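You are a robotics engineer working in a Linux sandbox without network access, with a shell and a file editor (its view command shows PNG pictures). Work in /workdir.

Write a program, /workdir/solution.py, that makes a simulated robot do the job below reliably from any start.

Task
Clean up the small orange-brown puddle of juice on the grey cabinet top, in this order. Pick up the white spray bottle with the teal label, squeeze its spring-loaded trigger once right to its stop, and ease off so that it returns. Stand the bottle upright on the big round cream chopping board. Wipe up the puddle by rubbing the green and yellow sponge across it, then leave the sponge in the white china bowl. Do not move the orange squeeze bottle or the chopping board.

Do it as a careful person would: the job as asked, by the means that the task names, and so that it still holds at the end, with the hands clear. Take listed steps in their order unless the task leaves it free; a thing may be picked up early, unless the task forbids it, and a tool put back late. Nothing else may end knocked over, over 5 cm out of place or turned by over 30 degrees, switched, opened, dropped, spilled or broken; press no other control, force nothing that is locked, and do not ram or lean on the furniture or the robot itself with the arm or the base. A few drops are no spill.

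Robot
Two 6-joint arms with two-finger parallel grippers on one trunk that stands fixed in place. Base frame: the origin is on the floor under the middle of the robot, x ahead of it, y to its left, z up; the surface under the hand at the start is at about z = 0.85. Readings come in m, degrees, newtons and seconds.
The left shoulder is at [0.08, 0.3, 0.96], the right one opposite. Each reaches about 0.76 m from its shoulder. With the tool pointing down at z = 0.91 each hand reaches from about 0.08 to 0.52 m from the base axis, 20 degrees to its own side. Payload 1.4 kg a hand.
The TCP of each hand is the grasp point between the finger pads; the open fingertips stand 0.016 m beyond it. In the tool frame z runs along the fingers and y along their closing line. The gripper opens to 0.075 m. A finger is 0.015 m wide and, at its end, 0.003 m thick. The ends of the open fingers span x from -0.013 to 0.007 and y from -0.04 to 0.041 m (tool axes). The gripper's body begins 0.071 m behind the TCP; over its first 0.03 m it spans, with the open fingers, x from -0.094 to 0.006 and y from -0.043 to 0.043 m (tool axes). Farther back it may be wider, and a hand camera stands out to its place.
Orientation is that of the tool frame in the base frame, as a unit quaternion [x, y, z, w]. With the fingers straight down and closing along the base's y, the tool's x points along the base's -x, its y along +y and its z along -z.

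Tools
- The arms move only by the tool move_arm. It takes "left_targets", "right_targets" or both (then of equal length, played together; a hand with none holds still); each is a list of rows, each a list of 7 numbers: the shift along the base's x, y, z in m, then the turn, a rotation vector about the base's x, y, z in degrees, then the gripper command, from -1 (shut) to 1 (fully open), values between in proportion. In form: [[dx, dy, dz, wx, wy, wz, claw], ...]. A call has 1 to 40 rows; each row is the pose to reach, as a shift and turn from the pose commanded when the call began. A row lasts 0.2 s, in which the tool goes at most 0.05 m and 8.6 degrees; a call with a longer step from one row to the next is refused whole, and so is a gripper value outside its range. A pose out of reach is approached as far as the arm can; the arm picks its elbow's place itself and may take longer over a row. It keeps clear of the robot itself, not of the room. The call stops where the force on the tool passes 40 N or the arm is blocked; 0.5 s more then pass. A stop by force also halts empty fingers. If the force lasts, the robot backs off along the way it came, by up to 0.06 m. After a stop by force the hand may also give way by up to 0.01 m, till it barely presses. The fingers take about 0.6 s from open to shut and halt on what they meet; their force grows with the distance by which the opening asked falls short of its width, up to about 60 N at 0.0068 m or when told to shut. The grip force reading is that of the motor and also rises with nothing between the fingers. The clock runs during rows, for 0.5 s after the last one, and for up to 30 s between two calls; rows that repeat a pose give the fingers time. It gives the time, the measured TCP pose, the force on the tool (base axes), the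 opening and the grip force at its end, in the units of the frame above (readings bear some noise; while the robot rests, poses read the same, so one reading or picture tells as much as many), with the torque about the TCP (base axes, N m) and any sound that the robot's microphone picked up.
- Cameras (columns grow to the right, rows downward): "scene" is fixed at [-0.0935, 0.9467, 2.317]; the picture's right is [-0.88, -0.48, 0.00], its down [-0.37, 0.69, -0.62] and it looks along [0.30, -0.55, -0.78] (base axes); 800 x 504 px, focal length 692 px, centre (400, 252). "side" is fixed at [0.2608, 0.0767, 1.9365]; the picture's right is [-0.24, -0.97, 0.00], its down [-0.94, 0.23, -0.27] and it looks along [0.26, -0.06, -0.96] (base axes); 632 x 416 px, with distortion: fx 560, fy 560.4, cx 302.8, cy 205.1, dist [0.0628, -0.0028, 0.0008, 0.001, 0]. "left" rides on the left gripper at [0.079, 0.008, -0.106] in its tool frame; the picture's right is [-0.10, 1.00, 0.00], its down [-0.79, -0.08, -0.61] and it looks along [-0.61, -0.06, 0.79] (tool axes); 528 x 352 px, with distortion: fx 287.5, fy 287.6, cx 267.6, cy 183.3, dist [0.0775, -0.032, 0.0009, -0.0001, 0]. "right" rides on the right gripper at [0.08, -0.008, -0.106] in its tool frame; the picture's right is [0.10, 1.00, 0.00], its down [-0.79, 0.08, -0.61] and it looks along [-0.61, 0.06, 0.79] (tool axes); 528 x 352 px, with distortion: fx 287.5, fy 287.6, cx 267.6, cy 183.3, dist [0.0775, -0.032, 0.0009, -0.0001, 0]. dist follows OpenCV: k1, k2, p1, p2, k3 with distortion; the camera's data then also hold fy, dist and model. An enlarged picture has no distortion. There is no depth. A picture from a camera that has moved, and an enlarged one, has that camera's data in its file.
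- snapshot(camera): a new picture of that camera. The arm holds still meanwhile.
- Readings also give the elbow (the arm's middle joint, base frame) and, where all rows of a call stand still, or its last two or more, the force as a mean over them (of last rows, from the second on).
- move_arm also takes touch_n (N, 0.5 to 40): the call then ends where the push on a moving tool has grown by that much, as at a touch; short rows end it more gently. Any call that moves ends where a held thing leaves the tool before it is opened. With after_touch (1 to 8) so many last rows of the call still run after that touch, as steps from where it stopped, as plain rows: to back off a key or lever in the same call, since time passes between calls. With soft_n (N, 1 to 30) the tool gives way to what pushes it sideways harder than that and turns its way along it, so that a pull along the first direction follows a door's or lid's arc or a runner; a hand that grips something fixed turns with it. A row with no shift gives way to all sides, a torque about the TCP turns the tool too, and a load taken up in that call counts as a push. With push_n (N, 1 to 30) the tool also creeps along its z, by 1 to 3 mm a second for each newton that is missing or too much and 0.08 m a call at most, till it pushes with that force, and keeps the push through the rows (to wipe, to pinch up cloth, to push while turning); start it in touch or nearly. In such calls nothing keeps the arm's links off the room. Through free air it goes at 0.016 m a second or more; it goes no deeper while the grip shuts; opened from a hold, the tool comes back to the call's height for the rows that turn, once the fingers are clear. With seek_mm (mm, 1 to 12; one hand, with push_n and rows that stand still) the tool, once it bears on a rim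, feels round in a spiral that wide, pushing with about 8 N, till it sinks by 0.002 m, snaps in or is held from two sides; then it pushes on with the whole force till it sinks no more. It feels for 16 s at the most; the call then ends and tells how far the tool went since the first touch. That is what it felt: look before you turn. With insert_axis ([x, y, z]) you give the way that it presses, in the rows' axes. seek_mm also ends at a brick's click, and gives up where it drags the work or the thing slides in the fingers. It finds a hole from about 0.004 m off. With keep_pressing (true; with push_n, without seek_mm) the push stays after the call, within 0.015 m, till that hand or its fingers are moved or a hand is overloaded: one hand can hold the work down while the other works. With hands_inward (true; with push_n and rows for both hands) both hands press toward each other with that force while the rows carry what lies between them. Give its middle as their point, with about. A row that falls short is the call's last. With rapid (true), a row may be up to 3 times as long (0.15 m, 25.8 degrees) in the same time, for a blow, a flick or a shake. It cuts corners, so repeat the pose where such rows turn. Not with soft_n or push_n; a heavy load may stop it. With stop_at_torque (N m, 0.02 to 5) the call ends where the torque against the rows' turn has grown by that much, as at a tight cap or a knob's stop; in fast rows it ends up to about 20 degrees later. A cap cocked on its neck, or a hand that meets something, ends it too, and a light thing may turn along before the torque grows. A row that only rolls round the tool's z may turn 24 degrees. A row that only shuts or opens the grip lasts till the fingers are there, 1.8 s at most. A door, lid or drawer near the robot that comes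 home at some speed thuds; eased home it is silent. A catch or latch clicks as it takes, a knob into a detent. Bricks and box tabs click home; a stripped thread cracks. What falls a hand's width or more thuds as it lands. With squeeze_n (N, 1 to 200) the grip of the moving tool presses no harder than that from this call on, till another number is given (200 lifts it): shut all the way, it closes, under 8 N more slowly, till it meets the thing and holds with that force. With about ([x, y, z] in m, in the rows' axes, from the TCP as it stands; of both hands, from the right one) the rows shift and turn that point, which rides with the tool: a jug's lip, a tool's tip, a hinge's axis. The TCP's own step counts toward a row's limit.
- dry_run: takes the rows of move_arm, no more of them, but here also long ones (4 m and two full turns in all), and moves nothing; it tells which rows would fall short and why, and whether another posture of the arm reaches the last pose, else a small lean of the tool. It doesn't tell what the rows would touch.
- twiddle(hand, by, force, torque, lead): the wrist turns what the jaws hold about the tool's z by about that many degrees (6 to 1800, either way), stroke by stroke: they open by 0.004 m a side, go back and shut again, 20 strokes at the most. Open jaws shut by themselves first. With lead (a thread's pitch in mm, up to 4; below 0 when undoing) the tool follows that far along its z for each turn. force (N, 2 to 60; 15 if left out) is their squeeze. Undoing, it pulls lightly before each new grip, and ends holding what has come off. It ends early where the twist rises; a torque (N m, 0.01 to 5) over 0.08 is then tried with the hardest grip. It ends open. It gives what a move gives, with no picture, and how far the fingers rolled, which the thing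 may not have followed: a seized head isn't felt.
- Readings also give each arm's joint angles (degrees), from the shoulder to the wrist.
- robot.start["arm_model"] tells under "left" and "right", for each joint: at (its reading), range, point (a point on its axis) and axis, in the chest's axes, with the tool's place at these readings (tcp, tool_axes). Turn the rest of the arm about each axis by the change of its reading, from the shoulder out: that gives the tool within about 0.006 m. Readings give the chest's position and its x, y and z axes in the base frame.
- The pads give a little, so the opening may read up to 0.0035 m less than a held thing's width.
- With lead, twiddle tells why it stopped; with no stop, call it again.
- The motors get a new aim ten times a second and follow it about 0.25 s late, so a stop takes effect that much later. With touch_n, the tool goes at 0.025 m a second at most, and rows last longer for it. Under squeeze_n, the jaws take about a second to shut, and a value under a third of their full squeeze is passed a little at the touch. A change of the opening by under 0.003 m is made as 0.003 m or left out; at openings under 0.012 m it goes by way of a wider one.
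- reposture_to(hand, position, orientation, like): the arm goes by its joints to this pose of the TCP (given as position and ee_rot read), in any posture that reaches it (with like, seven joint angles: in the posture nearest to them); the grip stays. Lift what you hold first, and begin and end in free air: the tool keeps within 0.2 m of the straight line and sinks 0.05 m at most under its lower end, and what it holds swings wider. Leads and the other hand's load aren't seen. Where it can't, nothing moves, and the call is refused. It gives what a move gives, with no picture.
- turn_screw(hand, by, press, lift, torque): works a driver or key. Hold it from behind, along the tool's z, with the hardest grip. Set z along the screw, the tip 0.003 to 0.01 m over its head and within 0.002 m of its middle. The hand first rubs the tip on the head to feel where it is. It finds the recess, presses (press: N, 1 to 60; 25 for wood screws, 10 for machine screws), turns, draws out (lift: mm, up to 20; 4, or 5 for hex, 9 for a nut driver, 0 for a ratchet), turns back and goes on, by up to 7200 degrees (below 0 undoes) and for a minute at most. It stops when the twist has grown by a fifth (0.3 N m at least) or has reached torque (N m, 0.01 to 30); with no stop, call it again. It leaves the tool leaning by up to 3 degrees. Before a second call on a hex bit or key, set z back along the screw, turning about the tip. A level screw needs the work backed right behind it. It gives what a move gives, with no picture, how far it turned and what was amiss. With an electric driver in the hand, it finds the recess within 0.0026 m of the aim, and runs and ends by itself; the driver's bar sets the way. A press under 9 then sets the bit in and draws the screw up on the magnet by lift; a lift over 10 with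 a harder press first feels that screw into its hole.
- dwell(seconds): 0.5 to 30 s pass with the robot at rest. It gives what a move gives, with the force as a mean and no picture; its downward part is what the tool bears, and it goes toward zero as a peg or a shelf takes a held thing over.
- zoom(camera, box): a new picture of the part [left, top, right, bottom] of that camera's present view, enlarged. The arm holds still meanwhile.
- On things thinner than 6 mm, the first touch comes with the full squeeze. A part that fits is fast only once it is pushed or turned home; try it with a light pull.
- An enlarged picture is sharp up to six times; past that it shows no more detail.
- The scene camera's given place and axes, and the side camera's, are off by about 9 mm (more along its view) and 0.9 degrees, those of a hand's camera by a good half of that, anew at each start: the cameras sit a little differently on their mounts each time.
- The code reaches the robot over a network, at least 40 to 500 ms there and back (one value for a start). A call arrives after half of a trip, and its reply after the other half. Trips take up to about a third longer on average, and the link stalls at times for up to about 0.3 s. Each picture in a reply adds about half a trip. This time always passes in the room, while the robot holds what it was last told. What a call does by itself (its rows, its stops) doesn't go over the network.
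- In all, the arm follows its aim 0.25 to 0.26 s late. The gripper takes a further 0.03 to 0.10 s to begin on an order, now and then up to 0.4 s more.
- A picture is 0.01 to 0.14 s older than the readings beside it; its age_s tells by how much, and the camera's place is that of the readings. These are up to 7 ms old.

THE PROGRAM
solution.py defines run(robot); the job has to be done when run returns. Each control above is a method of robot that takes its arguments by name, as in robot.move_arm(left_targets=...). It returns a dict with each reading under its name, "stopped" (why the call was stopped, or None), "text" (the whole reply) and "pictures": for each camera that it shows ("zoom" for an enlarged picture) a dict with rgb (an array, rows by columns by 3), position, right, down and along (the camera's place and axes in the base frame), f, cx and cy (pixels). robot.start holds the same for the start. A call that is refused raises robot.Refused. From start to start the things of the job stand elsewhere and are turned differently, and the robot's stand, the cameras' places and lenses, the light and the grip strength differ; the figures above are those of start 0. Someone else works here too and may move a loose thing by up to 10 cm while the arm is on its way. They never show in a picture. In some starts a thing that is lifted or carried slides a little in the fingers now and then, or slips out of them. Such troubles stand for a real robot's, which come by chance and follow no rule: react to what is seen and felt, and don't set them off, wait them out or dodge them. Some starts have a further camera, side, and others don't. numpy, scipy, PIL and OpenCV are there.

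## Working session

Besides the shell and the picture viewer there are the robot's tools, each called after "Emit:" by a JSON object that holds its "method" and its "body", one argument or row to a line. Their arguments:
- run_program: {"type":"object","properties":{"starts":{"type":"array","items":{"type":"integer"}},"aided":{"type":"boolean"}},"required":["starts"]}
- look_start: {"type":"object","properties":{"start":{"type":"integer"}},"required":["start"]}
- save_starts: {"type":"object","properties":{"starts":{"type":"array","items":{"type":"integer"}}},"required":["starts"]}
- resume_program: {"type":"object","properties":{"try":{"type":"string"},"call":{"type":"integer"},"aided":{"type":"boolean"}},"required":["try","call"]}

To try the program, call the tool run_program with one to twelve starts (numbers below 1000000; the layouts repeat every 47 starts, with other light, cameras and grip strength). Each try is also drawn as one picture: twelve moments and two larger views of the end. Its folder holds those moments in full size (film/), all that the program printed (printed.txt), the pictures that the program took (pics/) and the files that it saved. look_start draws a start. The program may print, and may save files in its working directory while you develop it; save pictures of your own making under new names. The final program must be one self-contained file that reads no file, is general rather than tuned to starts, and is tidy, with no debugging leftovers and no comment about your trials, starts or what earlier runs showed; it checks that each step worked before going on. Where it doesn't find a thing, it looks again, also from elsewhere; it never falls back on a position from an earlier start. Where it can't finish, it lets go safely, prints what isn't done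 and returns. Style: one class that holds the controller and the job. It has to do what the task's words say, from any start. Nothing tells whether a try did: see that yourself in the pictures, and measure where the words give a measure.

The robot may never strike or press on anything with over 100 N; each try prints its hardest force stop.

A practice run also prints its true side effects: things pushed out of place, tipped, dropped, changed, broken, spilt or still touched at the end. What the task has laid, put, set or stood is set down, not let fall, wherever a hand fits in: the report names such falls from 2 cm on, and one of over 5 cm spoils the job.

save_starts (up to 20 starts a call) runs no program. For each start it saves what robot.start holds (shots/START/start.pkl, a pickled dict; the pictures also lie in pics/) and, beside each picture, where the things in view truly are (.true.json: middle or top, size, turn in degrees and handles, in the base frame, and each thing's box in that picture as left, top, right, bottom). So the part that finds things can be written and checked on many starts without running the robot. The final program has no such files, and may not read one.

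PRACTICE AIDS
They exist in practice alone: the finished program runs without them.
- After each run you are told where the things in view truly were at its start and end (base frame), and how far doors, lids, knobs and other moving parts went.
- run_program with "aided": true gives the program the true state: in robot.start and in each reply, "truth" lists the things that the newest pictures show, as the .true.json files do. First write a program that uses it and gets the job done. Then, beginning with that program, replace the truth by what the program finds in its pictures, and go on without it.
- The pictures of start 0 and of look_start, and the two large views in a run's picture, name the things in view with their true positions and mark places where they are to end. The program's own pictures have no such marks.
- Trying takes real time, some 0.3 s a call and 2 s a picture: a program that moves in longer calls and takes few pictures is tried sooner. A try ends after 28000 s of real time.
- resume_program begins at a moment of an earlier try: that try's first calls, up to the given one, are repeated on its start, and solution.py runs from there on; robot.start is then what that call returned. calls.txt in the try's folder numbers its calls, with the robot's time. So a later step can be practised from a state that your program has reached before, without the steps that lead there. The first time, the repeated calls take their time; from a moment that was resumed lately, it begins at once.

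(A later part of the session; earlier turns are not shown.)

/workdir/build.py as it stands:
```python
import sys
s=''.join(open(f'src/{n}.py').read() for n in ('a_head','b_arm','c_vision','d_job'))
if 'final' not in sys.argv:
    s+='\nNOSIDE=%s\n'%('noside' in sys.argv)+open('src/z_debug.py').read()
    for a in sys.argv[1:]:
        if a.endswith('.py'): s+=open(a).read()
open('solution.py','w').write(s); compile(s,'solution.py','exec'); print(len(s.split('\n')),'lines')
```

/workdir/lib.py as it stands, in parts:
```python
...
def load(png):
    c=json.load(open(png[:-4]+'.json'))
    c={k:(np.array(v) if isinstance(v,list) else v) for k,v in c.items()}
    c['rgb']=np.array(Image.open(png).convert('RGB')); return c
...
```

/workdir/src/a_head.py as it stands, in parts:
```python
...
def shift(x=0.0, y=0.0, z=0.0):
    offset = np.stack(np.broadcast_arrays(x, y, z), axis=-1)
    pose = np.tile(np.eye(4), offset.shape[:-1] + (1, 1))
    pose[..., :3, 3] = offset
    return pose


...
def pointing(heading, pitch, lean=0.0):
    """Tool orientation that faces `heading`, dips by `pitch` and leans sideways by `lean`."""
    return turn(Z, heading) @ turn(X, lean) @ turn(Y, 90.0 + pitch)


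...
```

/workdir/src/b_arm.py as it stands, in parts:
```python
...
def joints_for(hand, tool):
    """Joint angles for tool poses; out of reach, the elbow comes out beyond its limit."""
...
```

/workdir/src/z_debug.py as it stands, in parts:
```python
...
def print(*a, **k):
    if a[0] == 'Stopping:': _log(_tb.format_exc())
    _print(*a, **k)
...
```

View /workdir/v/a.png

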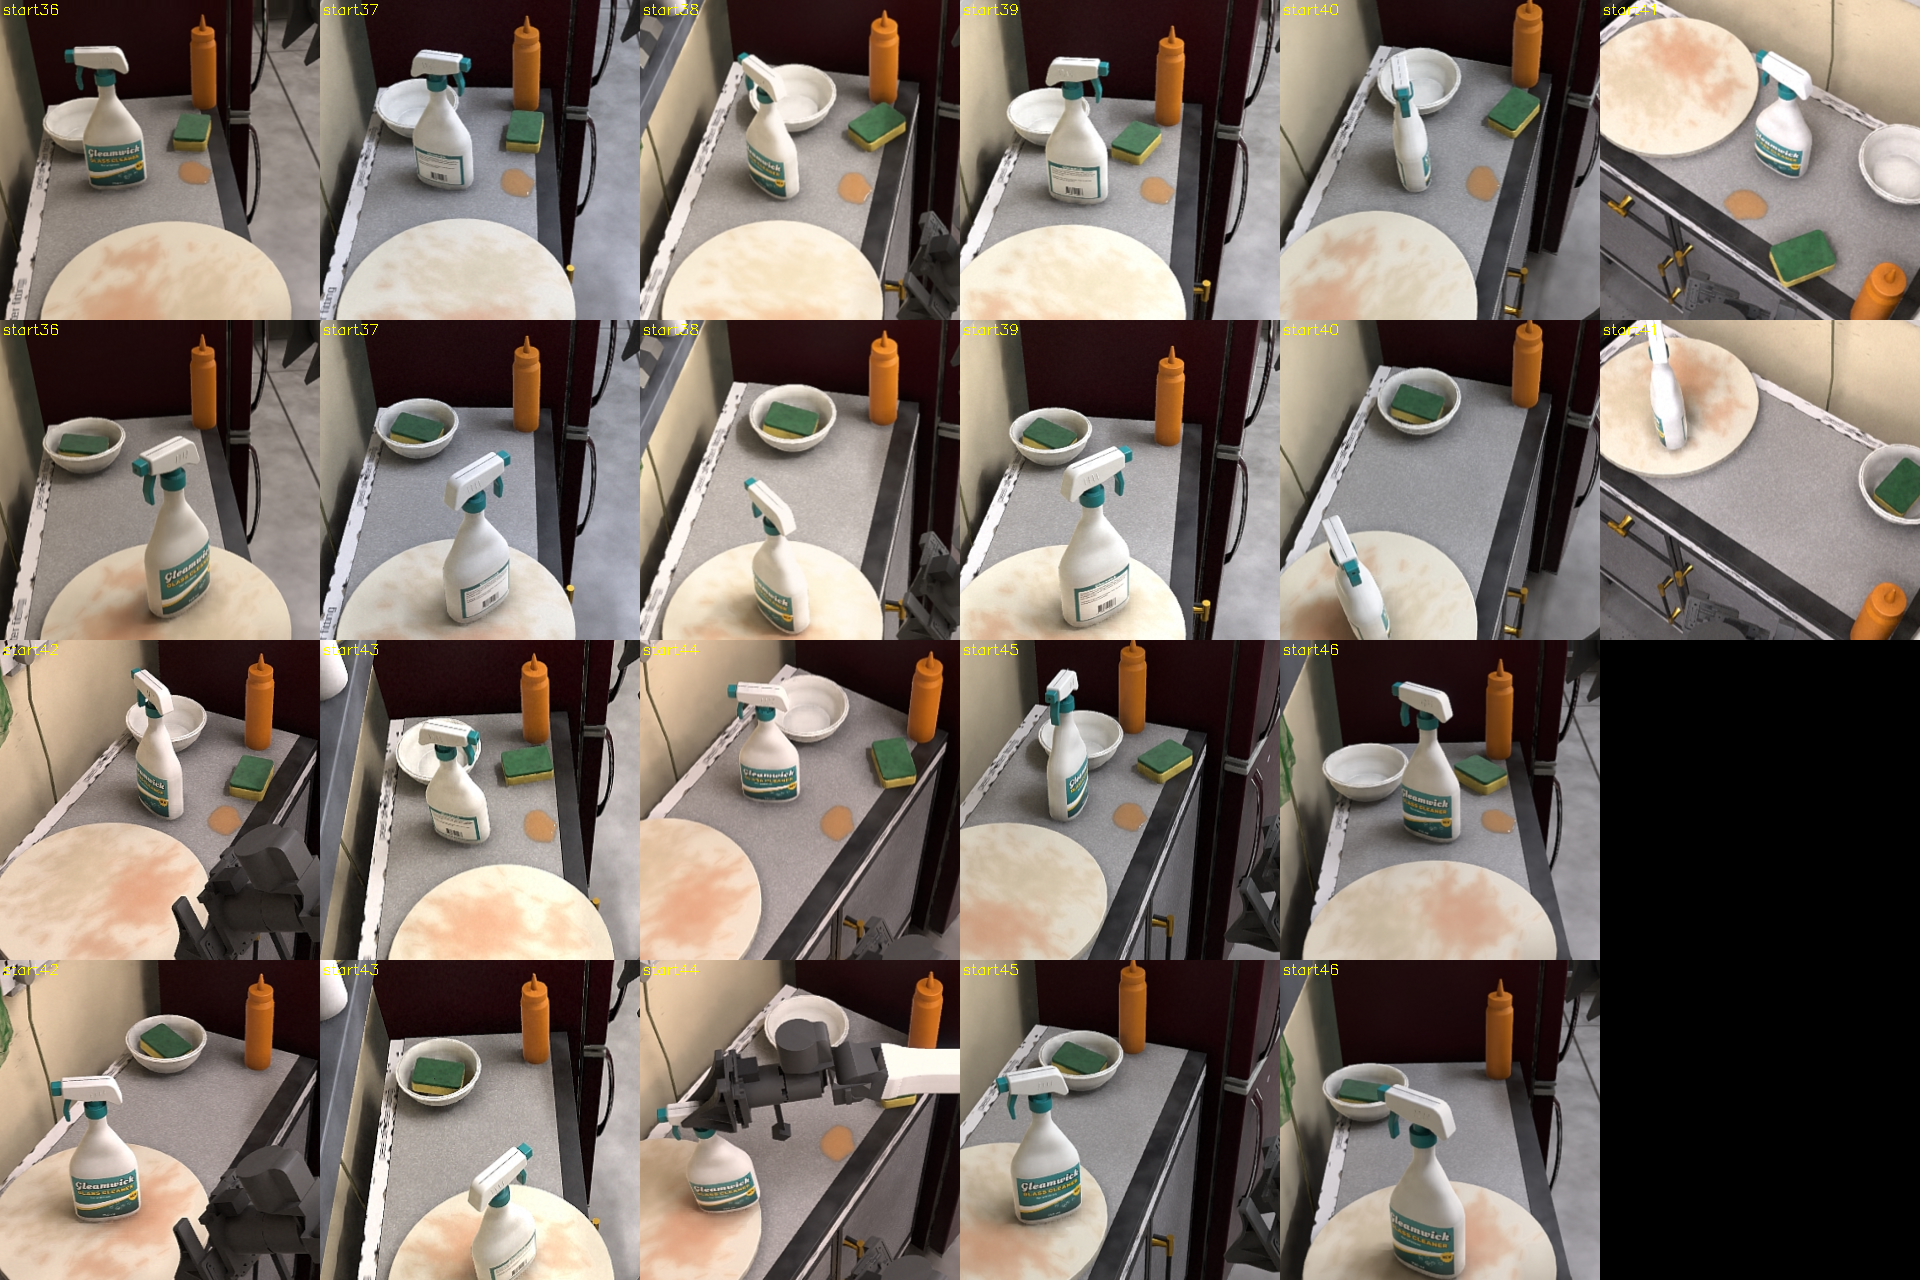

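View /workdir/runs/024_start44/film.png

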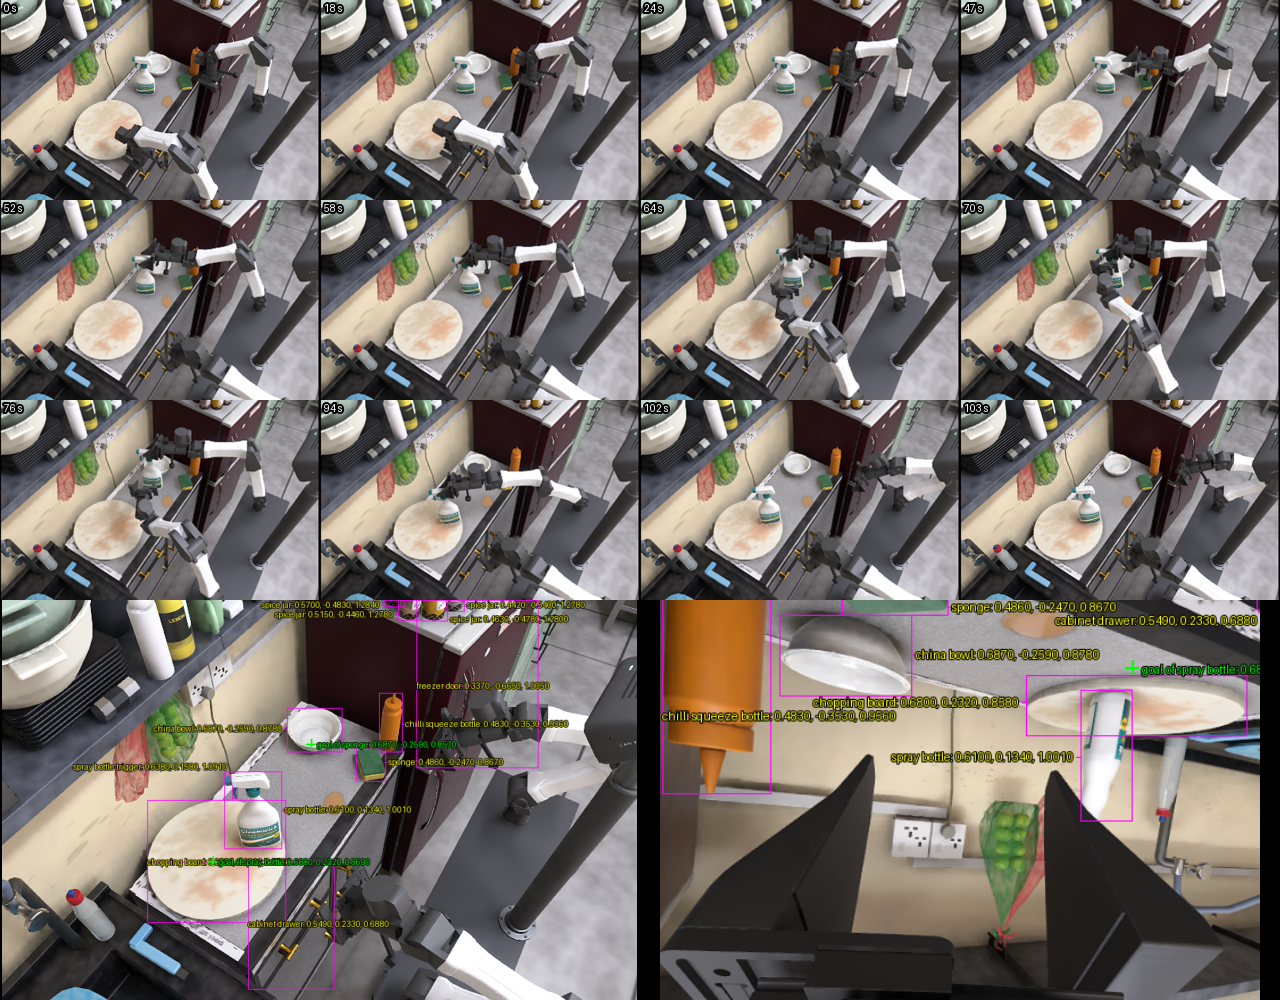

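```bash
cd /workdir && cat > solution.py <<'E'
def run(robot):
    print("\n".join(l for l in robot.start["text"].split("\n") if not l.startswith(("left_", "chest"))), robot.start["stopped"])
E
```

```text
(no output)
```

Emit:
{"method": "resume_program", "body": {
  "try": "024_start44",
  "call": 44
}}

```text
start 44: the program ran to its end; ended at 87 s after 0 calls; force stops 1, the hardest at 40 N; side effects: corner spray is still touched; bench sponge was laid on the spill, not wiped over it; picture: runs/025_start44/film.png
truly, at the start (base frame, m): spray bottle middle [0.654, -0.077, 0.985], turned -151.0 degrees; spray bottle trigger middle [0.686, -0.059, 1.075], turned to -0.0 degrees (shut 0.0, open 20.0); chopping board middle [0.68, 0.232, 0.858], turned 177.0 degrees; sponge middle [0.486, -0.247, 0.867]; china bowl middle [0.687, -0.259, 0.878], turned 79.0 degrees; chilli squeeze bottle middle [0.483, -0.353, 0.956], turned -80.0 degrees; cabinet drawer middle [0.549, 0.233, 0.688], slid to 0.0 (shut 0.0, open 0.26); sink scraper middle [0.628, 0.496, 0.859], turned -88.0 degrees; freezer door middle [0.337, -0.665, 1.005], turned to 0.0 degrees (shut 0.0, open 110.0)
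truly, at the end (base frame, m): spray bottle middle [0.604, 0.127, 1.005], turned -142.0 degrees; spray bottle trigger middle [0.639, 0.159, 1.09], turned to -0.0 degrees (shut 0.0, open 20.0); chopping board middle [0.68, 0.232, 0.858], turned 177.0 degrees; sponge middle [0.486, -0.247, 0.867]; china bowl middle [0.687, -0.259, 0.878], turned 79.0 degrees; chilli squeeze bottle middle [0.483, -0.353, 0.956], turned -80.0 degrees; carrier bag middle [0.846, 0.13, 1.236], turned -90.0 degrees; carrier bag middle [0.856, 0.203, 1.229], turned -77.0 degrees; pill box middle [0.678, 0.034, 1.475], turned -90.0 degrees; mug middle [0.675, 0.096, 1.503], turned 145.0 degrees; bag clip middle [0.661, -0.05, 1.473], turned -90.0 degrees; salt shaker middle [0.675, 0.324, 1.482], turned -90.0 degrees; small grater middle [0.7, -0.003, 1.5], turned -80.0 degrees; plastic bottle middle [0.674, 0.228, 1.54], turned -90.0 degrees; cabinet drawer middle [0.549, 0.233, 0.688], slid to 0.0 (shut 0.0, open 0.26); crumpled bag middle [0.736, -0.054, 1.507], turned -90.0 degrees
truly, parts that move: spray bottle trigger turns from 0 (shut) to 20 (open) degrees: -0 at the start, -0 to 20 on the way, -0 at the end; cabinet drawer slides from 0 (shut) to 260 (open) mm: 0 at the start, 0 to 0 on the way, 0 at the end; freezer door turns from 0 (shut) to 110 (open) degrees: 0 at the start, 0 to 0 on the way, 0 at the end
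time_s: 86.8
right_position: [0.6026, 0.1529, 1.1826]
right_ee_rot: [-0.219, 0.651, 0.251, 0.683]
right_ft_force: [-15.4, -12.9, -8.7]
right_ft_torque: [-0.38, 0.48, 0.07]
right_grip_width: 0.0239
right_gripper_force: 51.6
right_joint angles: [40.1, 52.4, 0.0, 30.1, 4.1, 91.2, 1.5]
right_elbow: [0.235, -0.152, 1.121]
right hand out of reach, approached as far as the arm can: row 1 (row 1: the arm is stretched; short by 0.009 m and 1.0 degrees)
right joints allow a turn about the tool's z of: [110.0, -110.0]
stops so far: 3, the hardest at 40 N
stopped in row 2 (right hand): the force on the tool passed its limit at 40 N (the readings are from after the stop); the commanded pose is now the measured one stopped in row 2 (right hand): the force on the tool passed its limit at 40 N (the readings are from after the stop); the commanded pose is now the measured one
```

Emit:
{"method": "resume_program", "body": {
  "try": "024_start44",
  "call": 47
}}

```text
start 44: the program ran to its end; ended at 89 s after 0 calls; force stops 1, the hardest at 40 N; side effects: corner spray is still touched; bench sponge was laid on the spill, not wiped over it; picture: runs/026_start44/film.png
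truly, at the start (base frame, m): spray bottle middle [0.654, -0.077, 0.985], turned -151.0 degrees; spray bottle trigger middle [0.686, -0.059, 1.075], turned to -0.0 degrees (shut 0.0, open 20.0); chopping board middle [0.68, 0.232, 0.858], turned 177.0 degrees; sponge middle [0.486, -0.247, 0.867]; china bowl middle [0.687, -0.259, 0.878], turned 79.0 degrees; chilli squeeze bottle middle [0.483, -0.353, 0.956], turned -80.0 degrees; cabinet drawer middle [0.549, 0.233, 0.688], slid to 0.0 (shut 0.0, open 0.26); sink scraper middle [0.628, 0.496, 0.859], turned -88.0 degrees; freezer door middle [0.337, -0.665, 1.005], turned to 0.0 degrees (shut 0.0, open 110.0)
truly, at the end (base frame, m): spray bottle middle [0.609, 0.14, 1.004], turned -141.0 degrees; spray bottle trigger middle [0.641, 0.171, 1.091], turned to -0.0 degrees (shut 0.0, open 20.0); chopping board middle [0.68, 0.232, 0.858], turned 177.0 degrees; sponge middle [0.486, -0.247, 0.867]; china bowl middle [0.687, -0.259, 0.878], turned 79.0 degrees; chilli squeeze bottle middle [0.483, -0.353, 0.956], turned -80.0 degrees; carrier bag middle [0.846, 0.13, 1.236], turned -90.0 degrees; carrier bag middle [0.856, 0.203, 1.229], turned -77.0 degrees; pill box middle [0.678, 0.034, 1.475], turned -90.0 degrees; mug middle [0.675, 0.096, 1.503], turned 145.0 degrees; salt shaker middle [0.675, 0.324, 1.482], turned -90.0 degrees; bag clip middle [0.661, -0.05, 1.473], turned -90.0 degrees; small grater middle [0.7, -0.003, 1.5], turned -80.0 degrees; plastic bottle middle [0.674, 0.228, 1.54], turned -90.0 degrees; sink scraper middle [0.628, 0.496, 0.859], turned -88.0 degrees; cabinet drawer middle [0.549, 0.233, 0.688], slid to 0.0 (shut 0.0, open 0.26)
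truly, parts that move: spray bottle trigger turns from 0 (shut) to 20 (open) degrees: -0 at the start, -0 to -0 on the way, -0 at the end; cabinet drawer slides from 0 (shut) to 260 (open) mm: 0 at the start, 0 to 0 on the way, 0 at the end; freezer door turns from 0 (shut) to 110 (open) degrees: 0 at the start, 0 to 0 on the way, 0 at the end
time_s: 89.2
right_position: [0.6013, 0.1624, 1.1538]
right_ee_rot: [-0.223, 0.658, 0.25, 0.675]
right_ft_force: [-6.4, -5.5, -4.0]
right_ft_torque: [0.17, -0.11, 0.06]
right_grip_width: 0.0238
right_gripper_force: 51.6
right_joint angles: [40.8, 51.5, 0.0, 37.4, -0.9, 91.6, 1.6]
right_elbow: [0.231, -0.152, 1.124]
right joints allow a turn about the tool's z of: [110.0, -110.0]
stops so far: 4, the hardest at 40 N
stopped in row 4 (right hand): the arm was blocked; the commanded pose is now the measured one stopped in row 4 (right hand): the arm was blocked; the commanded pose is now the measured one
```

Emit:
{"method": "resume_program", "body": {
  "try": "024_start44",
  "call": 41
}}

```text
start 44: the program ran to its end; ended at 85 s after 0 calls; force stops 0; side effects: corner spray is still touched; bench sponge was laid on the spill, not wiped over it; picture: runs/027_start44/film.png
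truly, at the start (base frame, m): spray bottle middle [0.654, -0.077, 0.985], turned -151.0 degrees; spray bottle trigger middle [0.686, -0.059, 1.075], turned to -0.0 degrees (shut 0.0, open 20.0); chopping board middle [0.68, 0.232, 0.858], turned 177.0 degrees; sponge middle [0.486, -0.247, 0.867]; china bowl middle [0.687, -0.259, 0.878], turned 79.0 degrees; chilli squeeze bottle middle [0.483, -0.353, 0.956], turned -80.0 degrees; cabinet drawer middle [0.549, 0.233, 0.688], slid to 0.0 (shut 0.0, open 0.26); sink scraper middle [0.628, 0.496, 0.859], turned -88.0 degrees; freezer door middle [0.337, -0.665, 1.005], turned to 0.0 degrees (shut 0.0, open 110.0)
truly, at the end (base frame, m): spray bottle middle [0.603, 0.126, 1.005], turned -142.0 degrees; spray bottle trigger middle [0.638, 0.158, 1.09], turned to -0.0 degrees (shut 0.0, open 20.0); chopping board middle [0.68, 0.232, 0.858], turned 177.0 degrees; sponge middle [0.486, -0.247, 0.867]; china bowl middle [0.687, -0.259, 0.878], turned 79.0 degrees; chilli squeeze bottle middle [0.483, -0.353, 0.956], turned -80.0 degrees; carrier bag middle [0.846, 0.13, 1.236], turned -90.0 degrees; carrier bag middle [0.856, 0.203, 1.229], turned -77.0 degrees; pill box middle [0.678, 0.034, 1.475], turned -90.0 degrees; mug middle [0.675, 0.096, 1.503], turned 145.0 degrees; bag clip middle [0.661, -0.05, 1.473], turned -90.0 degrees; salt shaker middle [0.675, 0.324, 1.482], turned -90.0 degrees; small grater middle [0.7, -0.003, 1.5], turned -80.0 degrees; plastic bottle middle [0.674, 0.228, 1.54], turned -90.0 degrees; cabinet drawer middle [0.549, 0.233, 0.688], slid to 0.0 (shut 0.0, open 0.26); crumpled bag middle [0.736, -0.054, 1.507], turned -90.0 degrees
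truly, parts that move: spray bottle trigger turns from 0 (shut) to 20 (open) degrees: -0 at the start, -0 to 20 on the way, -0 at the end; cabinet drawer slides from 0 (shut) to 260 (open) mm: 0 at the start, 0 to 0 on the way, 0 at the end; freezer door turns from 0 (shut) to 110 (open) degrees: 0 at the start, 0 to 0 on the way, 0 at the end
time_s: 84.7
right_position: [0.602, 0.1522, 1.1988]
right_ee_rot: [-0.216, 0.643, 0.253, 0.689]
right_ft_force: [-9.3, -7.8, -4.6]
right_ft_torque: [0.1, -0.02, 0.07]
right_grip_width: 0.0239
right_gripper_force: 51.6
right_joint angles: [40.1, 56.0, 0.0, 20.3, 9.1, 91.3, 1.5]
right_elbow: [0.243, -0.146, 1.107]
right hand out of reach, approached as far as the arm can: row 20 (row 20: the arm is stretched; short by 0.008 m and 0.0 degrees)
right joints allow a turn about the tool's z of: [110.0, -110.0]
stops so far: 2
stopped in row 21 (right hand): the arm was blocked; the commanded pose is now the measured one stopped in row 21 (right hand): the arm was blocked; the commanded pose is now the measured one
```

```bash
cd /workdir; grep -h "out of reach\|stopped in" runs/01[5-9]*/log.txt runs/02[0-2]*/log.txt | sed 's/ dq \[[^]]*\]//; s/  */ /g' | cut -c1-260 | head -12; python - <<'E'
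import glob,re,numpy as np,pickle
exec(''.join(open(f'src/{n}.py').read() for n in ('a_head','b_arm')))
out=[]
for f in sorted(glob.glob('runs/01[5-9]*/log.txt')+glob.glob('runs/02[0-2]*/log.txt')):
    L=open(f).read()
    for m in re.finditer(r'> stand_on_board (\w+).*?\. [\d.]+ \w \d+ <(\S+) (\S+) (\S+) t (\S+) (\S+) (\S+)>.*?F(\d+)',L,re.S):
        v=[float(x) for x in m.groups()[1:]]
        if m[1]=='right': out.append((round(float(joints_for('right',shift(*v[:3])@pointing(*v[3:6]))[2])),int(v[6])))
print(sorted(out))
s=pickle.load(open(sorted(glob.glob('shots/*/start.pkl'))[0],'rb')); m=s['arm_model']['right']; print([ (j['range']) for j in m['joints']] if 'joints' in m else str(m)[:600])
E
```

```text
 24 . 64.0 r 12 <0.6114 -0.1194 1.1919 t -25 3 10> e [ 2 0 22] F2 lag30 w 0.0 36.5 ['stopped in row 10 (right hand): the held thing left the tool; the commanded pose is now the measured one']
 24 . 56.3 r 12 <0.5773 -0.1180 1.1693 t 74 5 -7> e [ 2 3 10] F1 lag30 w 0.0 44.3 ['stopped in row 10 (right hand): the held thing left the tool; the commanded pose is now the measured one']
 44 . 104.7 r 16 <0.5959 0.1577 1.1430 t 33 -12 3> e [-1 1 14] F2 lag12 w 0.0239 51.4 ['stops so far: 1', 'stopped in row 16 (right hand): the arm was blocked; the commanded pose is now the measured one']
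 26 . 53.5 r 8 <0.6719 -0.0691 1.2574 t 35 -19 -8> e [ -9 3 114] F1 lag31 w 0.0 41.4 ['stopped in row 4 (right hand): the held thing left the tool; the commanded pose is now the measured one']
[(34, 1), (35, 7), (35, 20), (35, 21), (35, 25), (36, 11), (37, 7), (37, 10), (37, 15), (37, 20), (37, 20), (37, 23), (37, 27), (38, 3), (38, 6), (38, 15), (38, 18), (38, 24), (38, 25), (39, 13), (39, 18), (39, 24), (40, 20), (40, 21), (41, 18), (42, 4), (42, 19), (42, 24), (43, 13), (43, 24), (43, 25), (43, 26), (44, 23), (45, 22), (46, 19), (47, 21), (48, 19), (48, 25), (50, 14), (51, 15), (51, 22), (52, 20), (54, 24), (57, 19)]
{'at': [0.16, 51.66, 0.0, 50.78, 77.04, 89.67, -0.26], 'range': [[-148.0, 173.0], [-88.0, 118.0], [0.0, 0.0], [2.0, 175.0], [-88.0, 88.0], [2.0, 178.0], [-118.0, 118.0]], 'point': [[0.06, -0.3, -0.0409], [0.08, -0.2999, 0.0], [0.08, -0.2999, 0.0], [0.2871, -0.2993, 0.1638], [0.5392, -0.2986, 0.1696], [0.5794, -0.2985, 0.0959], [0.5402, -0.2984, 0.0603]], 'axis': [[0.0, 0.0, 1.0], [-0.0029, 1.0, 0.0], [0.0, 0.0, 0.0], [-0.0029, 1.0, 0.0], [-0.0029, 1.0, 0.0], [-1.0, -0.0029, -0.009], [0.009, 0.0057, -0.9999]], 'slides': [False, False, False, False, False, False, False], 'tcp': [0.4974, -0.298, 
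```

```bash
cd /workdir && python build.py && python - <<'E'
import glob,re,json
out=[]
for f in sorted(glob.glob('runs/01[5-9]*/log.txt')+glob.glob('runs/02[0-2]*/log.txt')):
    L=open(f).read()
    for m in re.finditer(r'> stand_on_board (\w+).*?\. [\d.]+ \w \d+ <\S+ \S+ (\S+) .*?e \[(.*?)\]',L,re.S): out.append((round(float(m[2])*1000)-1159,int(m[3].split()[2])))
print(sorted(out))
for p in sorted(glob.glob('runs/024_start44/pics/*right.json')): print(p[-14:-11],json.load(open(p))['position'],end='; ')
E
cat runs/024_start44/calls.txt | sed -n 14,41p | tr '\n' ';'
```

```text
1637 lines
[(-32, -24), (-31, -20), (-27, -17), (-24, -16), (-23, -8), (-21, -4), (-19, -15), (-16, -9), (-15, -11), (-15, -8), (-14, -9), (-14, 2), (-11, 1), (-11, 4), (-10, -9), (-10, -5), (-10, -4), (-10, -3), (-7, -2), (-6, -13), (-5, -2), (-4, -17), (-3, -9), (-3, -8), (-1, -1), (0, -8), (1, 2), (2, -12), (2, 0), (3, -6), (3, -3), (4, 3), (5, -7), (5, -4), (5, -1), (5, -1), (6, -4), (6, 4), (7, -8), (7, -5), (7, -1), (10, -9), (10, -7), (11, -6), (11, 1), (12, 1), (14, 0), (16, -4), (16, 1), (91, 72), (102, 102), (112, 109), (113, 108), (115, 109)]
000 [0.2262, -0.3086, 0.9902]; 008 [0.1711, -0.2705, 1.0397]; 019 [0.4621, -0.1821, 0.9958]; 022 [0.4828, -0.1559, 1.0361]; 024 [0.5511, -0.1183, 1.0484]; 027 [0.5551, -0.1157, 1.0403]; 031 [0.5473, -0.12, 1.0557]; 049 [0.5221, -0.1229, 1.1151]; 053 [0.527, 0.0846, 1.1209]; 056 [0.5275, 0.0855, 1.0886]; 060 [0.5247, 0.0926, 1.0721]; 14 46.4 s move_arm;15 46.4 s zoom;16 46.9 s snapshot;17 49.0 s move_arm;18 49.1 s snapshot;19 51.9 s move_arm;20 52.0 s snapshot;21 52.9 s move_arm;22 53.0 s snapshot;23 54.7 s move_arm;24 58.2 s move_arm;25 58.3 s snapshot;26 60.7 s move_arm;27 64.1 s move_arm;28 64.1 s snapshot;29 66.9 s move_arm;30 67.0 s snapshot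;31 68.0 s move_arm;32 68.1 s snapshot;33 70.1 s move_arm;34 70.2 s snapshot;35 71.5 s move_arm;36 73.1 s move_arm;37 75.7 s move_arm;38 75.8 s snapshot;39 79.3 s move_arm;40 79.4 s snapshot;41 84.7 s move_arm;
```

Emit:
{"method": "run_program", "body": {
  "starts": [44],
  "aided": true
}}

```text
start 44: the program ran to its end; ended at 200 s after 107 calls; force stops 1, the hardest at 40 N; side effects: none; picture: runs/028_start44/film.png
truly, at the start (base frame, m): spray bottle middle [0.654, -0.077, 0.985], turned -151.0 degrees; spray bottle trigger middle [0.686, -0.059, 1.075], turned to -0.0 degrees (shut 0.0, open 20.0); chopping board middle [0.68, 0.232, 0.858], turned 177.0 degrees; sponge middle [0.486, -0.247, 0.867]; china bowl middle [0.687, -0.259, 0.878], turned 79.0 degrees; chilli squeeze bottle middle [0.483, -0.353, 0.956], turned -80.0 degrees; cabinet drawer middle [0.549, 0.233, 0.688], slid to 0.0 (shut 0.0, open 0.26); sink scraper middle [0.628, 0.496, 0.859], turned -88.0 degrees; freezer door middle [0.337, -0.665, 1.005], turned to 0.0 degrees (shut 0.0, open 110.0)
truly, at the end (base frame, m): spray bottle middle [0.619, 0.144, 1.001], turned -139.0 degrees; spray bottle trigger middle [0.647, 0.168, 1.092], turned to -0.0 degrees (shut 0.0, open 20.0); chopping board middle [0.68, 0.232, 0.858], turned 177.0 degrees; sponge middle [0.682, -0.26, 0.877]; china bowl middle [0.686, -0.259, 0.878], turned 80.0 degrees; chilli squeeze bottle middle [0.483, -0.353, 0.956], turned -80.0 degrees; spice jar middle [0.463, -0.478, 1.28], turned -118.0 degrees; spice jar middle [0.515, -0.446, 1.278], turned -115.0 degrees; spice jar lid middle [0.463, -0.478, 1.327], turned -118.0 degrees; spice jar lid middle [0.515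, -0.446, 1.323], turned -115.0 degrees; spice jar middle [0.442, -0.54, 1.278], turned -132.0 degrees; freezer door middle [0.337, -0.665, 1.005], turned to 0.0 degrees (shut 0.0, open 110.0); spice jar lid middle [0.442, -0.54, 1.323], turned -132.0 degrees; spice jar middle [0.57, -0.483, 1.284], turned -110.0 degrees; cabinet drawer middle [0.549, 0.233, 0.688], slid to 0.0 (shut 0.0, open 0.26)
truly, parts that move: spray bottle trigger turns from 0 (shut) to 20 (open) degrees: -0 at the start, -0 to 20 on the way, -0 at the end; cabinet drawer slides from 0 (shut) to 260 (open) mm: 0 at the start, 0 to 0 on the way, 0 at the end; freezer door turns from 0 (shut) to 110 (open) degrees: 0 at the start, 0 to 0 on the way, 0 at the end; tall cabinet door turns from 0 (shut) to 88 (open) degrees: 0 at the start, 0 to 0 on the way, 0 at the end
The job is done.
```

```bash
cd /workdir; awk '$1>=20 && $1<=62' runs/028_start44/log.txt | grep -v "travel\|close_in\|route\|track\| l [0-9]* <\|spot\|realign\|release" | sed 's/  */ /g; s/spray bottle/B/g; s/\b0\.\([0-9]\)/.\1/g; s/TRUE.*tilt/tilt/; s/(the readings are from after the stop)//; s/; the commanded pose is now the measured one//; s/approached as far as the arm can//' | cut -c1-250 | head -48; grep "head_grasps" runs/028_start44/log.txt | cut -c1-120; grep -c stopped runs/028_start44/log.txt
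```

```text
 20 < sight_of right B = <.6284 -.0660 .8863 o 26 -0 2> tilt 0 trig -.0 
 21 . 51.9 r 10 <.6319 -.0722 1.1405 t 26 -8 1> e [-1 -1 0] dq [-.1 -.1 .4 -.5 -.2 -.1] F6 lag5 w .075 .0 
 22 < sight_of right B = <.6376 -.0638 .8810 o 27 -2 1> tilt 0 trig -.0 
 23 . 53.0 r 1 <.6339 -.0713 1.1338 t 27 -10 1> e [ 0 -1 -1] dq [-0. -.1 .1 .3 .3 -.1] F3 lag8 w .075 .0 
 24 < sight_of right B = <.6396 -.0668 .8813 o 27 -2 1> tilt 0 trig -.0 
 25 . 54.7 r 2 <.6337 -.0700 1.1327 t 27 -10 1> e [ 0 0 -2] dq [-.1 .1 .2 -.1 -.3 .4] F2 lag7 w .0239 50.8 
 25 < take_hold right B = True 
 26 . 58.2 r 12 <.6381 -.0688 1.1359 t 27 -1 2> e [ 4 1 -54] dq [-0. 2. 1.2 5.3 .1 .4] F4 lag151 w .0238 51.6 ['stops so far: 1', 'stopped in row 12 (right hand): the arm was blocked']
 26 < pick_bottle = right 
 26 > squeeze_trigger right
 27 INTOOL B [ 17. -16. 139.] z .989 tilt 8
 27 < sight_of right B = <.6021 -.0790 .8868 o 27 7 2> tilt 8 trig -.0 
 28 . 60.9 r 9 <.6100 -.0719 1.2056 t 26 -5 2> e [ 9 3 16] dq [ .1 2.3 -11. 13.5 .4 .3] F11 lag76 w .0239 51.3 ['stops so far: 1']
 30 INTOOL B [ 17. -16. 133.] z 1.052 tilt 5
 30 < sight_of left B = <.6068 -.0786 .9114 o 30 5 2> tilt 5 trig -.0 
 32 INTOOL B [ 17. -16. 133.] z 1.052 tilt 5
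 32 < sight_of left B = <.6102 -.0824 .9132 o 29 4 1> tilt 5 trig -.0 
 34 INTOOL B [ 17. -16. 133.] z 1.052 tilt 5
 34 < sight_of left B = <.6115 -.0835 .9130 o 28 4 1> tilt 5 trig -.0 
 36 INTOOL B [ 17. -16. 133.] z 1.052 tilt 5
 36 < sight_of left B = <.6111 -.0864 .9134 o 28 4 0> tilt 5 trig -.0 
 40 INTOOL B [ 18. -16. 133.] z 1.051 tilt 5
 40 < squeeze_trigger = None 
 41 > stand_on_board right
 42 INTOOL B [ 18. -16. 133.] z 1.051 tilt 5
 42 < sight_of right B = <.5891 -.0749 .9522 o 26 3 1> tilt 5 trig -.0 
 43 . 85.2 r 21 <.6051 .1530 1.1809 t 38 -2 2> e [ 9 -21 -9] dq [ -1.9 4.6 -14.7 18. -0. 1.2] F8 lag106 w .0238 51.1 ['right hand out of reach, : row 19 (row 19: the arm is stretched; short by .005 m and .0 degrees)', 'stops so far: 2', 'stopped in r
 44 INTOOL B [ 3. -24. 109.] z 1.006 tilt 9
 44 < stand_on_board = (left,right) 
 44 > stand_on_board right
 45 INTOOL B [ 3. -24. 109.] z 1.006 tilt 9
 45 < sight_of right B = <.5705 .1331 .9437 o 38 8 1> tilt 9 trig -.0 
 46 . 86.5 r 5 <.5986 .1469 1.2183 t 38 -7 2> e [ 4 -17 28] dq [ -1.1 3.3 -15.5 14.5 .7 1. ] F21 lag77 w .0239 50.8 ['right hand out of reach, : row 1 (row 1: the arm is stretched; short by .012 m and 1.0 degrees)', 'stops so far: 3, the hardest at 4
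 47 INTOOL B [ -3. -24. 73.] z 1.006 tilt 10
 47 < stand_on_board = (left,right) 
 47 > stand_on_board right
 48 INTOOL B [ -3. -24. 73.] z 1.006 tilt 10
 48 < sight_of right B = <.5870 .1480 .9553 o 39 1 2> tilt 10 trig -.0 
 49 . 89.0 r 5 <.5966 .1588 1.1916 t 40 -9 1> e [ 2 -5 -9] dq [-.5 -1.6 4.1 -1.6 -.1 .6] F13 lag112 w .0239 50.7 ['stops so far: 3, the hardest at 40 N']
 50 INTOOL B [ 13. -23. 164.] z 1.06 tilt 3
 51 . 93.5 r 16 <.5963 .1610 1.1514 t 40 -9 2> e [ 1 -3 -10] dq [-.3 -.4 1.7 -.1 .1 .8] F5 lag15 w .0239 50.9 ['stops so far: 4, the hardest at 40 N', 'stopped in row 16 (right hand): the arm was blocked']
 52 . 94.7 r 2 <.5969 .1600 1.1514 t 40 -9 2> e [ 1 -1 0] dq [-.1 -.1 0. .1 .1 0. ] F4 lag1 w .0378 .8 ['stops so far: 4, the hardest at 40 N']
 53 . 95.9 r 2 <.5970 .1597 1.1515 t 39 -9 2> e [ 1 -1 0] dq [-0. -.1 .1 .1 .4 .1] F7 lag1 w .0749 .1 ['stops so far: 4, the hardest at 40 N']
 54 . 98.3 r 9 <.5195 .0993 1.1331 t 40 -8 2> e [ 0 1 -3] dq [ .2 .1 -.2 .9 .3 -.1] F7 lag7 w .0749 .0 ['stops so far: 4, the hardest at 40 N']
 54 < stand_on_board = (left,right) 
 56 . 102.2 r 13 <.2950 -.2221 1.0612 t 18 28 -0> e [-1 1 2] dq [ .5 -.2 -.2 .2 .3 -.1] F3 lag6 w .0749 .2 ['stops so far: 4, the hardest at 40 N']
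 57 < bottle_is_on_board = True 
 57 > pick_sponge right
 13  < head_grasps left = (4.289,<0.0020 0.0000 0.2540 t -30 -14 0>,<0.0020 0.0000 0.2540 t -0 -14 0>) 
 13  < head_grasps right = (1.675,<0.0020 0.0000 0.2540 t -0 -8 0>,<0.0020 0.0000 0.2540 t -0 -8 0>) 
4
```

```bash
cd /workdir && ls && wc -l src/*.py && cat src/b_arm.py
```

```text
ba.py
build.py
core0.py
e1.py
ed.py
ends.py
exp.py
lg.sh
lib.py
mkworlds.py
mont.py
moved.py
old
pics
pinch.py
runs
shots
sim.py
solution.py
specks.py
src
st1.py
start0
summ.py
t1.py
t2.py
t3.py
t4.py
t5.py
t6.py
tc.py
tc2.py
tc3.py
tc4.py
tf.py
tg.py
th.py
ti.py
tv.py
tw.py
tw2.py
v
worlds.pkl
  106 src/a_head.py
  106 src/b_arm.py
  430 src/c_vision.py
  887 src/d_job.py
    7 src/y_blind.py
   31 src/y_fault.py
   22 src/y_look.py
  105 src/z_debug.py
 1694 total
# ---------------------------------------------------------------- the arms

# Joints: swing, shoulder, elbow, wrist pitch, wrist yaw, wrist roll.
BASES = {"left": np.array([0.06, 0.3, 0.96]), "right": np.array([0.06, -0.3, 0.96])}
UPPER_ARM, FOREARM, WRIST, TOOL = 0.264, np.array([-0.06, 0.0, 0.245]), 0.074, np.array([0.044, 0.0, 0.1663])
LOWEST = np.array([-100.0, -86.0, 25.0, -87.0, -87.0, -116.0])
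HIGHEST = np.array([100.0, 116.0, 172.0, 87.0, 87.0, 116.0])
STIFFNESS = np.radians([80.0, 80.0, 80.0, 10.0, 10.0, 10.0])    # N m for each degree of deflection
FRICTION = np.array([0.2, 0.6, 0.55, 0.4, 0.25, 0.25])          # degrees by which a joint trails

# Spheres (x, y, z, radius) that cover the upper arm, forearm, wrist and gripper, each in its frame.
LINK_SPHERES = [
    [(0, 0, z, 0.04) for z in (0.07, 0.12, 0.17, 0.22)],
    [(0, 0, 0, 0.045), (-0.035, 0, 0.03, 0.04)] + [(-0.06, 0, z, 0.032) for z in (0.07, 0.11, 0.15, 0.2)],
    [(0, 0, 0, 0.04), (-0.045, 0, 0.03, 0.035), (-0.057, 0, 0.074, 0.038)],
    [(-0.044, 0, z, 0.033) for z in (-0.11, -0.14, -0.17)]
    + [(x, y, -0.08, 0.019) for x in (-0.01, -0.044, -0.078) for y in (-0.04, 0, 0.04)]
    + [(x, 0, -0.12, 0.014) for x in (0.0, 0.025, 0.05)] + [(0.085, 0, -0.118, 0.025)]]
FROM_WRIST = slice(len(LINK_SPHERES[0]) + len(LINK_SPHERES[1]), None)
FINGER_SPHERES = [(0, 0.002, 0.01, 0.007), (-0.001, 0.004, -0.006, 0.008), (-0.018, 0.004, -0.006, 0.008),
                  (-0.003, 0.006, -0.027, 0.01), (-0.036, 0.006, -0.027, 0.01),
                  (-0.005, 0.008, -0.05, 0.012), (-0.032, 0.008, -0.05, 0.012), (-0.06, 0.008, -0.05, 0.012)]


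def link_poses(hand, joints):
    swing, shoulder, elbow, pitch, yaw, roll = np.moveaxis(joints, -1, 0)
    upper = shift(*BASES[hand]) @ turn(Z, swing) @ shift(0.02) @ turn(Y, shoulder)
    fore = upper @ shift(z=UPPER_ARM) @ turn(Y, elbow)
    wrist = fore @ shift(*FOREARM) @ turn(Y, pitch)
    return upper, fore, wrist, wrist @ shift(z=WRIST) @ turn(X, yaw) @ turn(Z, roll) @ shift(*TOOL)


def tool_pose(hand, joints):
    return link_poses(hand, joints)[-1]


def joints_for(hand, tool):
    """Joint angles for tool poses; out of reach, the elbow comes out beyond its limit."""
    x, y, z = np.moveaxis(carry(tool, -TOOL) - BASES[hand], -1, 0)
    swing = np.arctan2(y, x)
    local = turn(Z, -np.degrees(swing)) @ tool
    pitch = np.arctan2(local[..., 0, 2], local[..., 2, 2]) % (2 * np.pi)
    out, up = np.hypot(x, y) - 0.02 - WRIST * np.sin(pitch), z - WRIST * np.cos(pitch)
    fore = norm(FOREARM)
    bend = np.arccos(np.clip((out ** 2 + up ** 2 - UPPER_ARM ** 2 - fore ** 2) / (2 * UPPER_ARM * fore), -1, 1))
    shoulder = np.arctan2(out, up) - np.arctan2(fore * np.sin(bend), UPPER_ARM + fore * np.cos(bend))
    elbow = bend - np.arctan2(FOREARM[0], FOREARM[2])
    yaw, roll = -np.arcsin(np.clip(local[..., 1, 2], -1, 1)), np.arctan2(local[..., 1, 0], local[..., 1, 1])
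    return np.degrees(np.stack([swing, shoulder, elbow, pitch - shoulder - elbow, yaw, roll], axis=-1))


def sag(hand, joints, load):
    """Extra command with which the soft joints bear a downward force at the TCP."""
    nudged = tool_pose(hand, joints[..., None, :] + 0.01 * np.eye(6))[..., 2, 3]
    lever = (nudged - tool_pose(hand, joints)[..., None, 2, 3]) / np.radians(0.01)
    return lever * np.asarray(load)[..., None] / STIFFNESS


def slack(joints):
    """Degrees left to the nearest joint limit."""
    return np.minimum(joints - LOWEST, HIGHEST - joints).min(axis=-1)


def within_limits(joints, give):
    """Postures kept to the limits, the elbow's widened by `give`; a stretched arm is drawn in along its line."""
    over = np.maximum(LOWEST[2] - give - joints[..., 2:3], 0)
    return np.clip(joints + over * (0, -0.49, 1, -0.51, 0, 0), LOWEST - (0, 0, give, 0, 0, 0), HIGHEST)


def strain(joints):
    """Cost of a posture: it grows near the joint limits and as the arm stretches."""
    cost = ramp(slack(joints), 12, 0) ** 2 + ramp(joints[..., 2], 60, 25) ** 2
    return np.where(slack(joints) < 0, np.inf, cost)


def arm_spheres(hand, joints, opening=OPEN, held=()):
    """Centres and radii of the spheres that cover an arm and what it holds."""
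    fingers = [(x, side * (opening / 2 + y), z, r) for x, y, z, r in FINGER_SPHERES for side in (-1, 1)]
    groups = [np.array(group) for group in LINK_SPHERES[:3] + [LINK_SPHERES[3] + fingers + list(held)]]
    centres = [carry(pose, group[:, :3]) for pose, group in zip(link_poses(hand, joints), groups)]
    return np.concatenate(centres, axis=-2), np.vstack(groups)[:, 3]


def solid_distance(solid, points):
    """Signed distance to a solid (pose, half sizes, radius of its upright edges)."""
    pose, half, corner = solid
    x, y, z = np.moveaxis(np.abs((points - place_of(pose)) @ pose[:3, :3]) - half, -1, 0)

    def joined(a, b):
        return np.sqrt(np.maximum(a, 0) ** 2 + np.maximum(b, 0) ** 2) + np.minimum(np.maximum(a, b), 0)

    return joined(joined(x + corner, y + corner) - corner, z)


def sphere_gap(first, second):
    """Smallest gap between two sets of spheres."""
    (a, a_radii), (b, b_radii) = first, second
    squares = (a ** 2).sum(-1)[..., None] + (b ** 2).sum(-1)[..., None, :] - 2 * a @ np.swapaxes(b, -1, -2)
    return (np.sqrt(np.maximum(squares, 0)) - a_radii[:, None] - b_radii).min(axis=(-1, -2))


def block(low, high):
    low, high = np.array(low), np.array(high)
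    return shift(*(low + high) / 2), (high - low) / 2, 0.0
```

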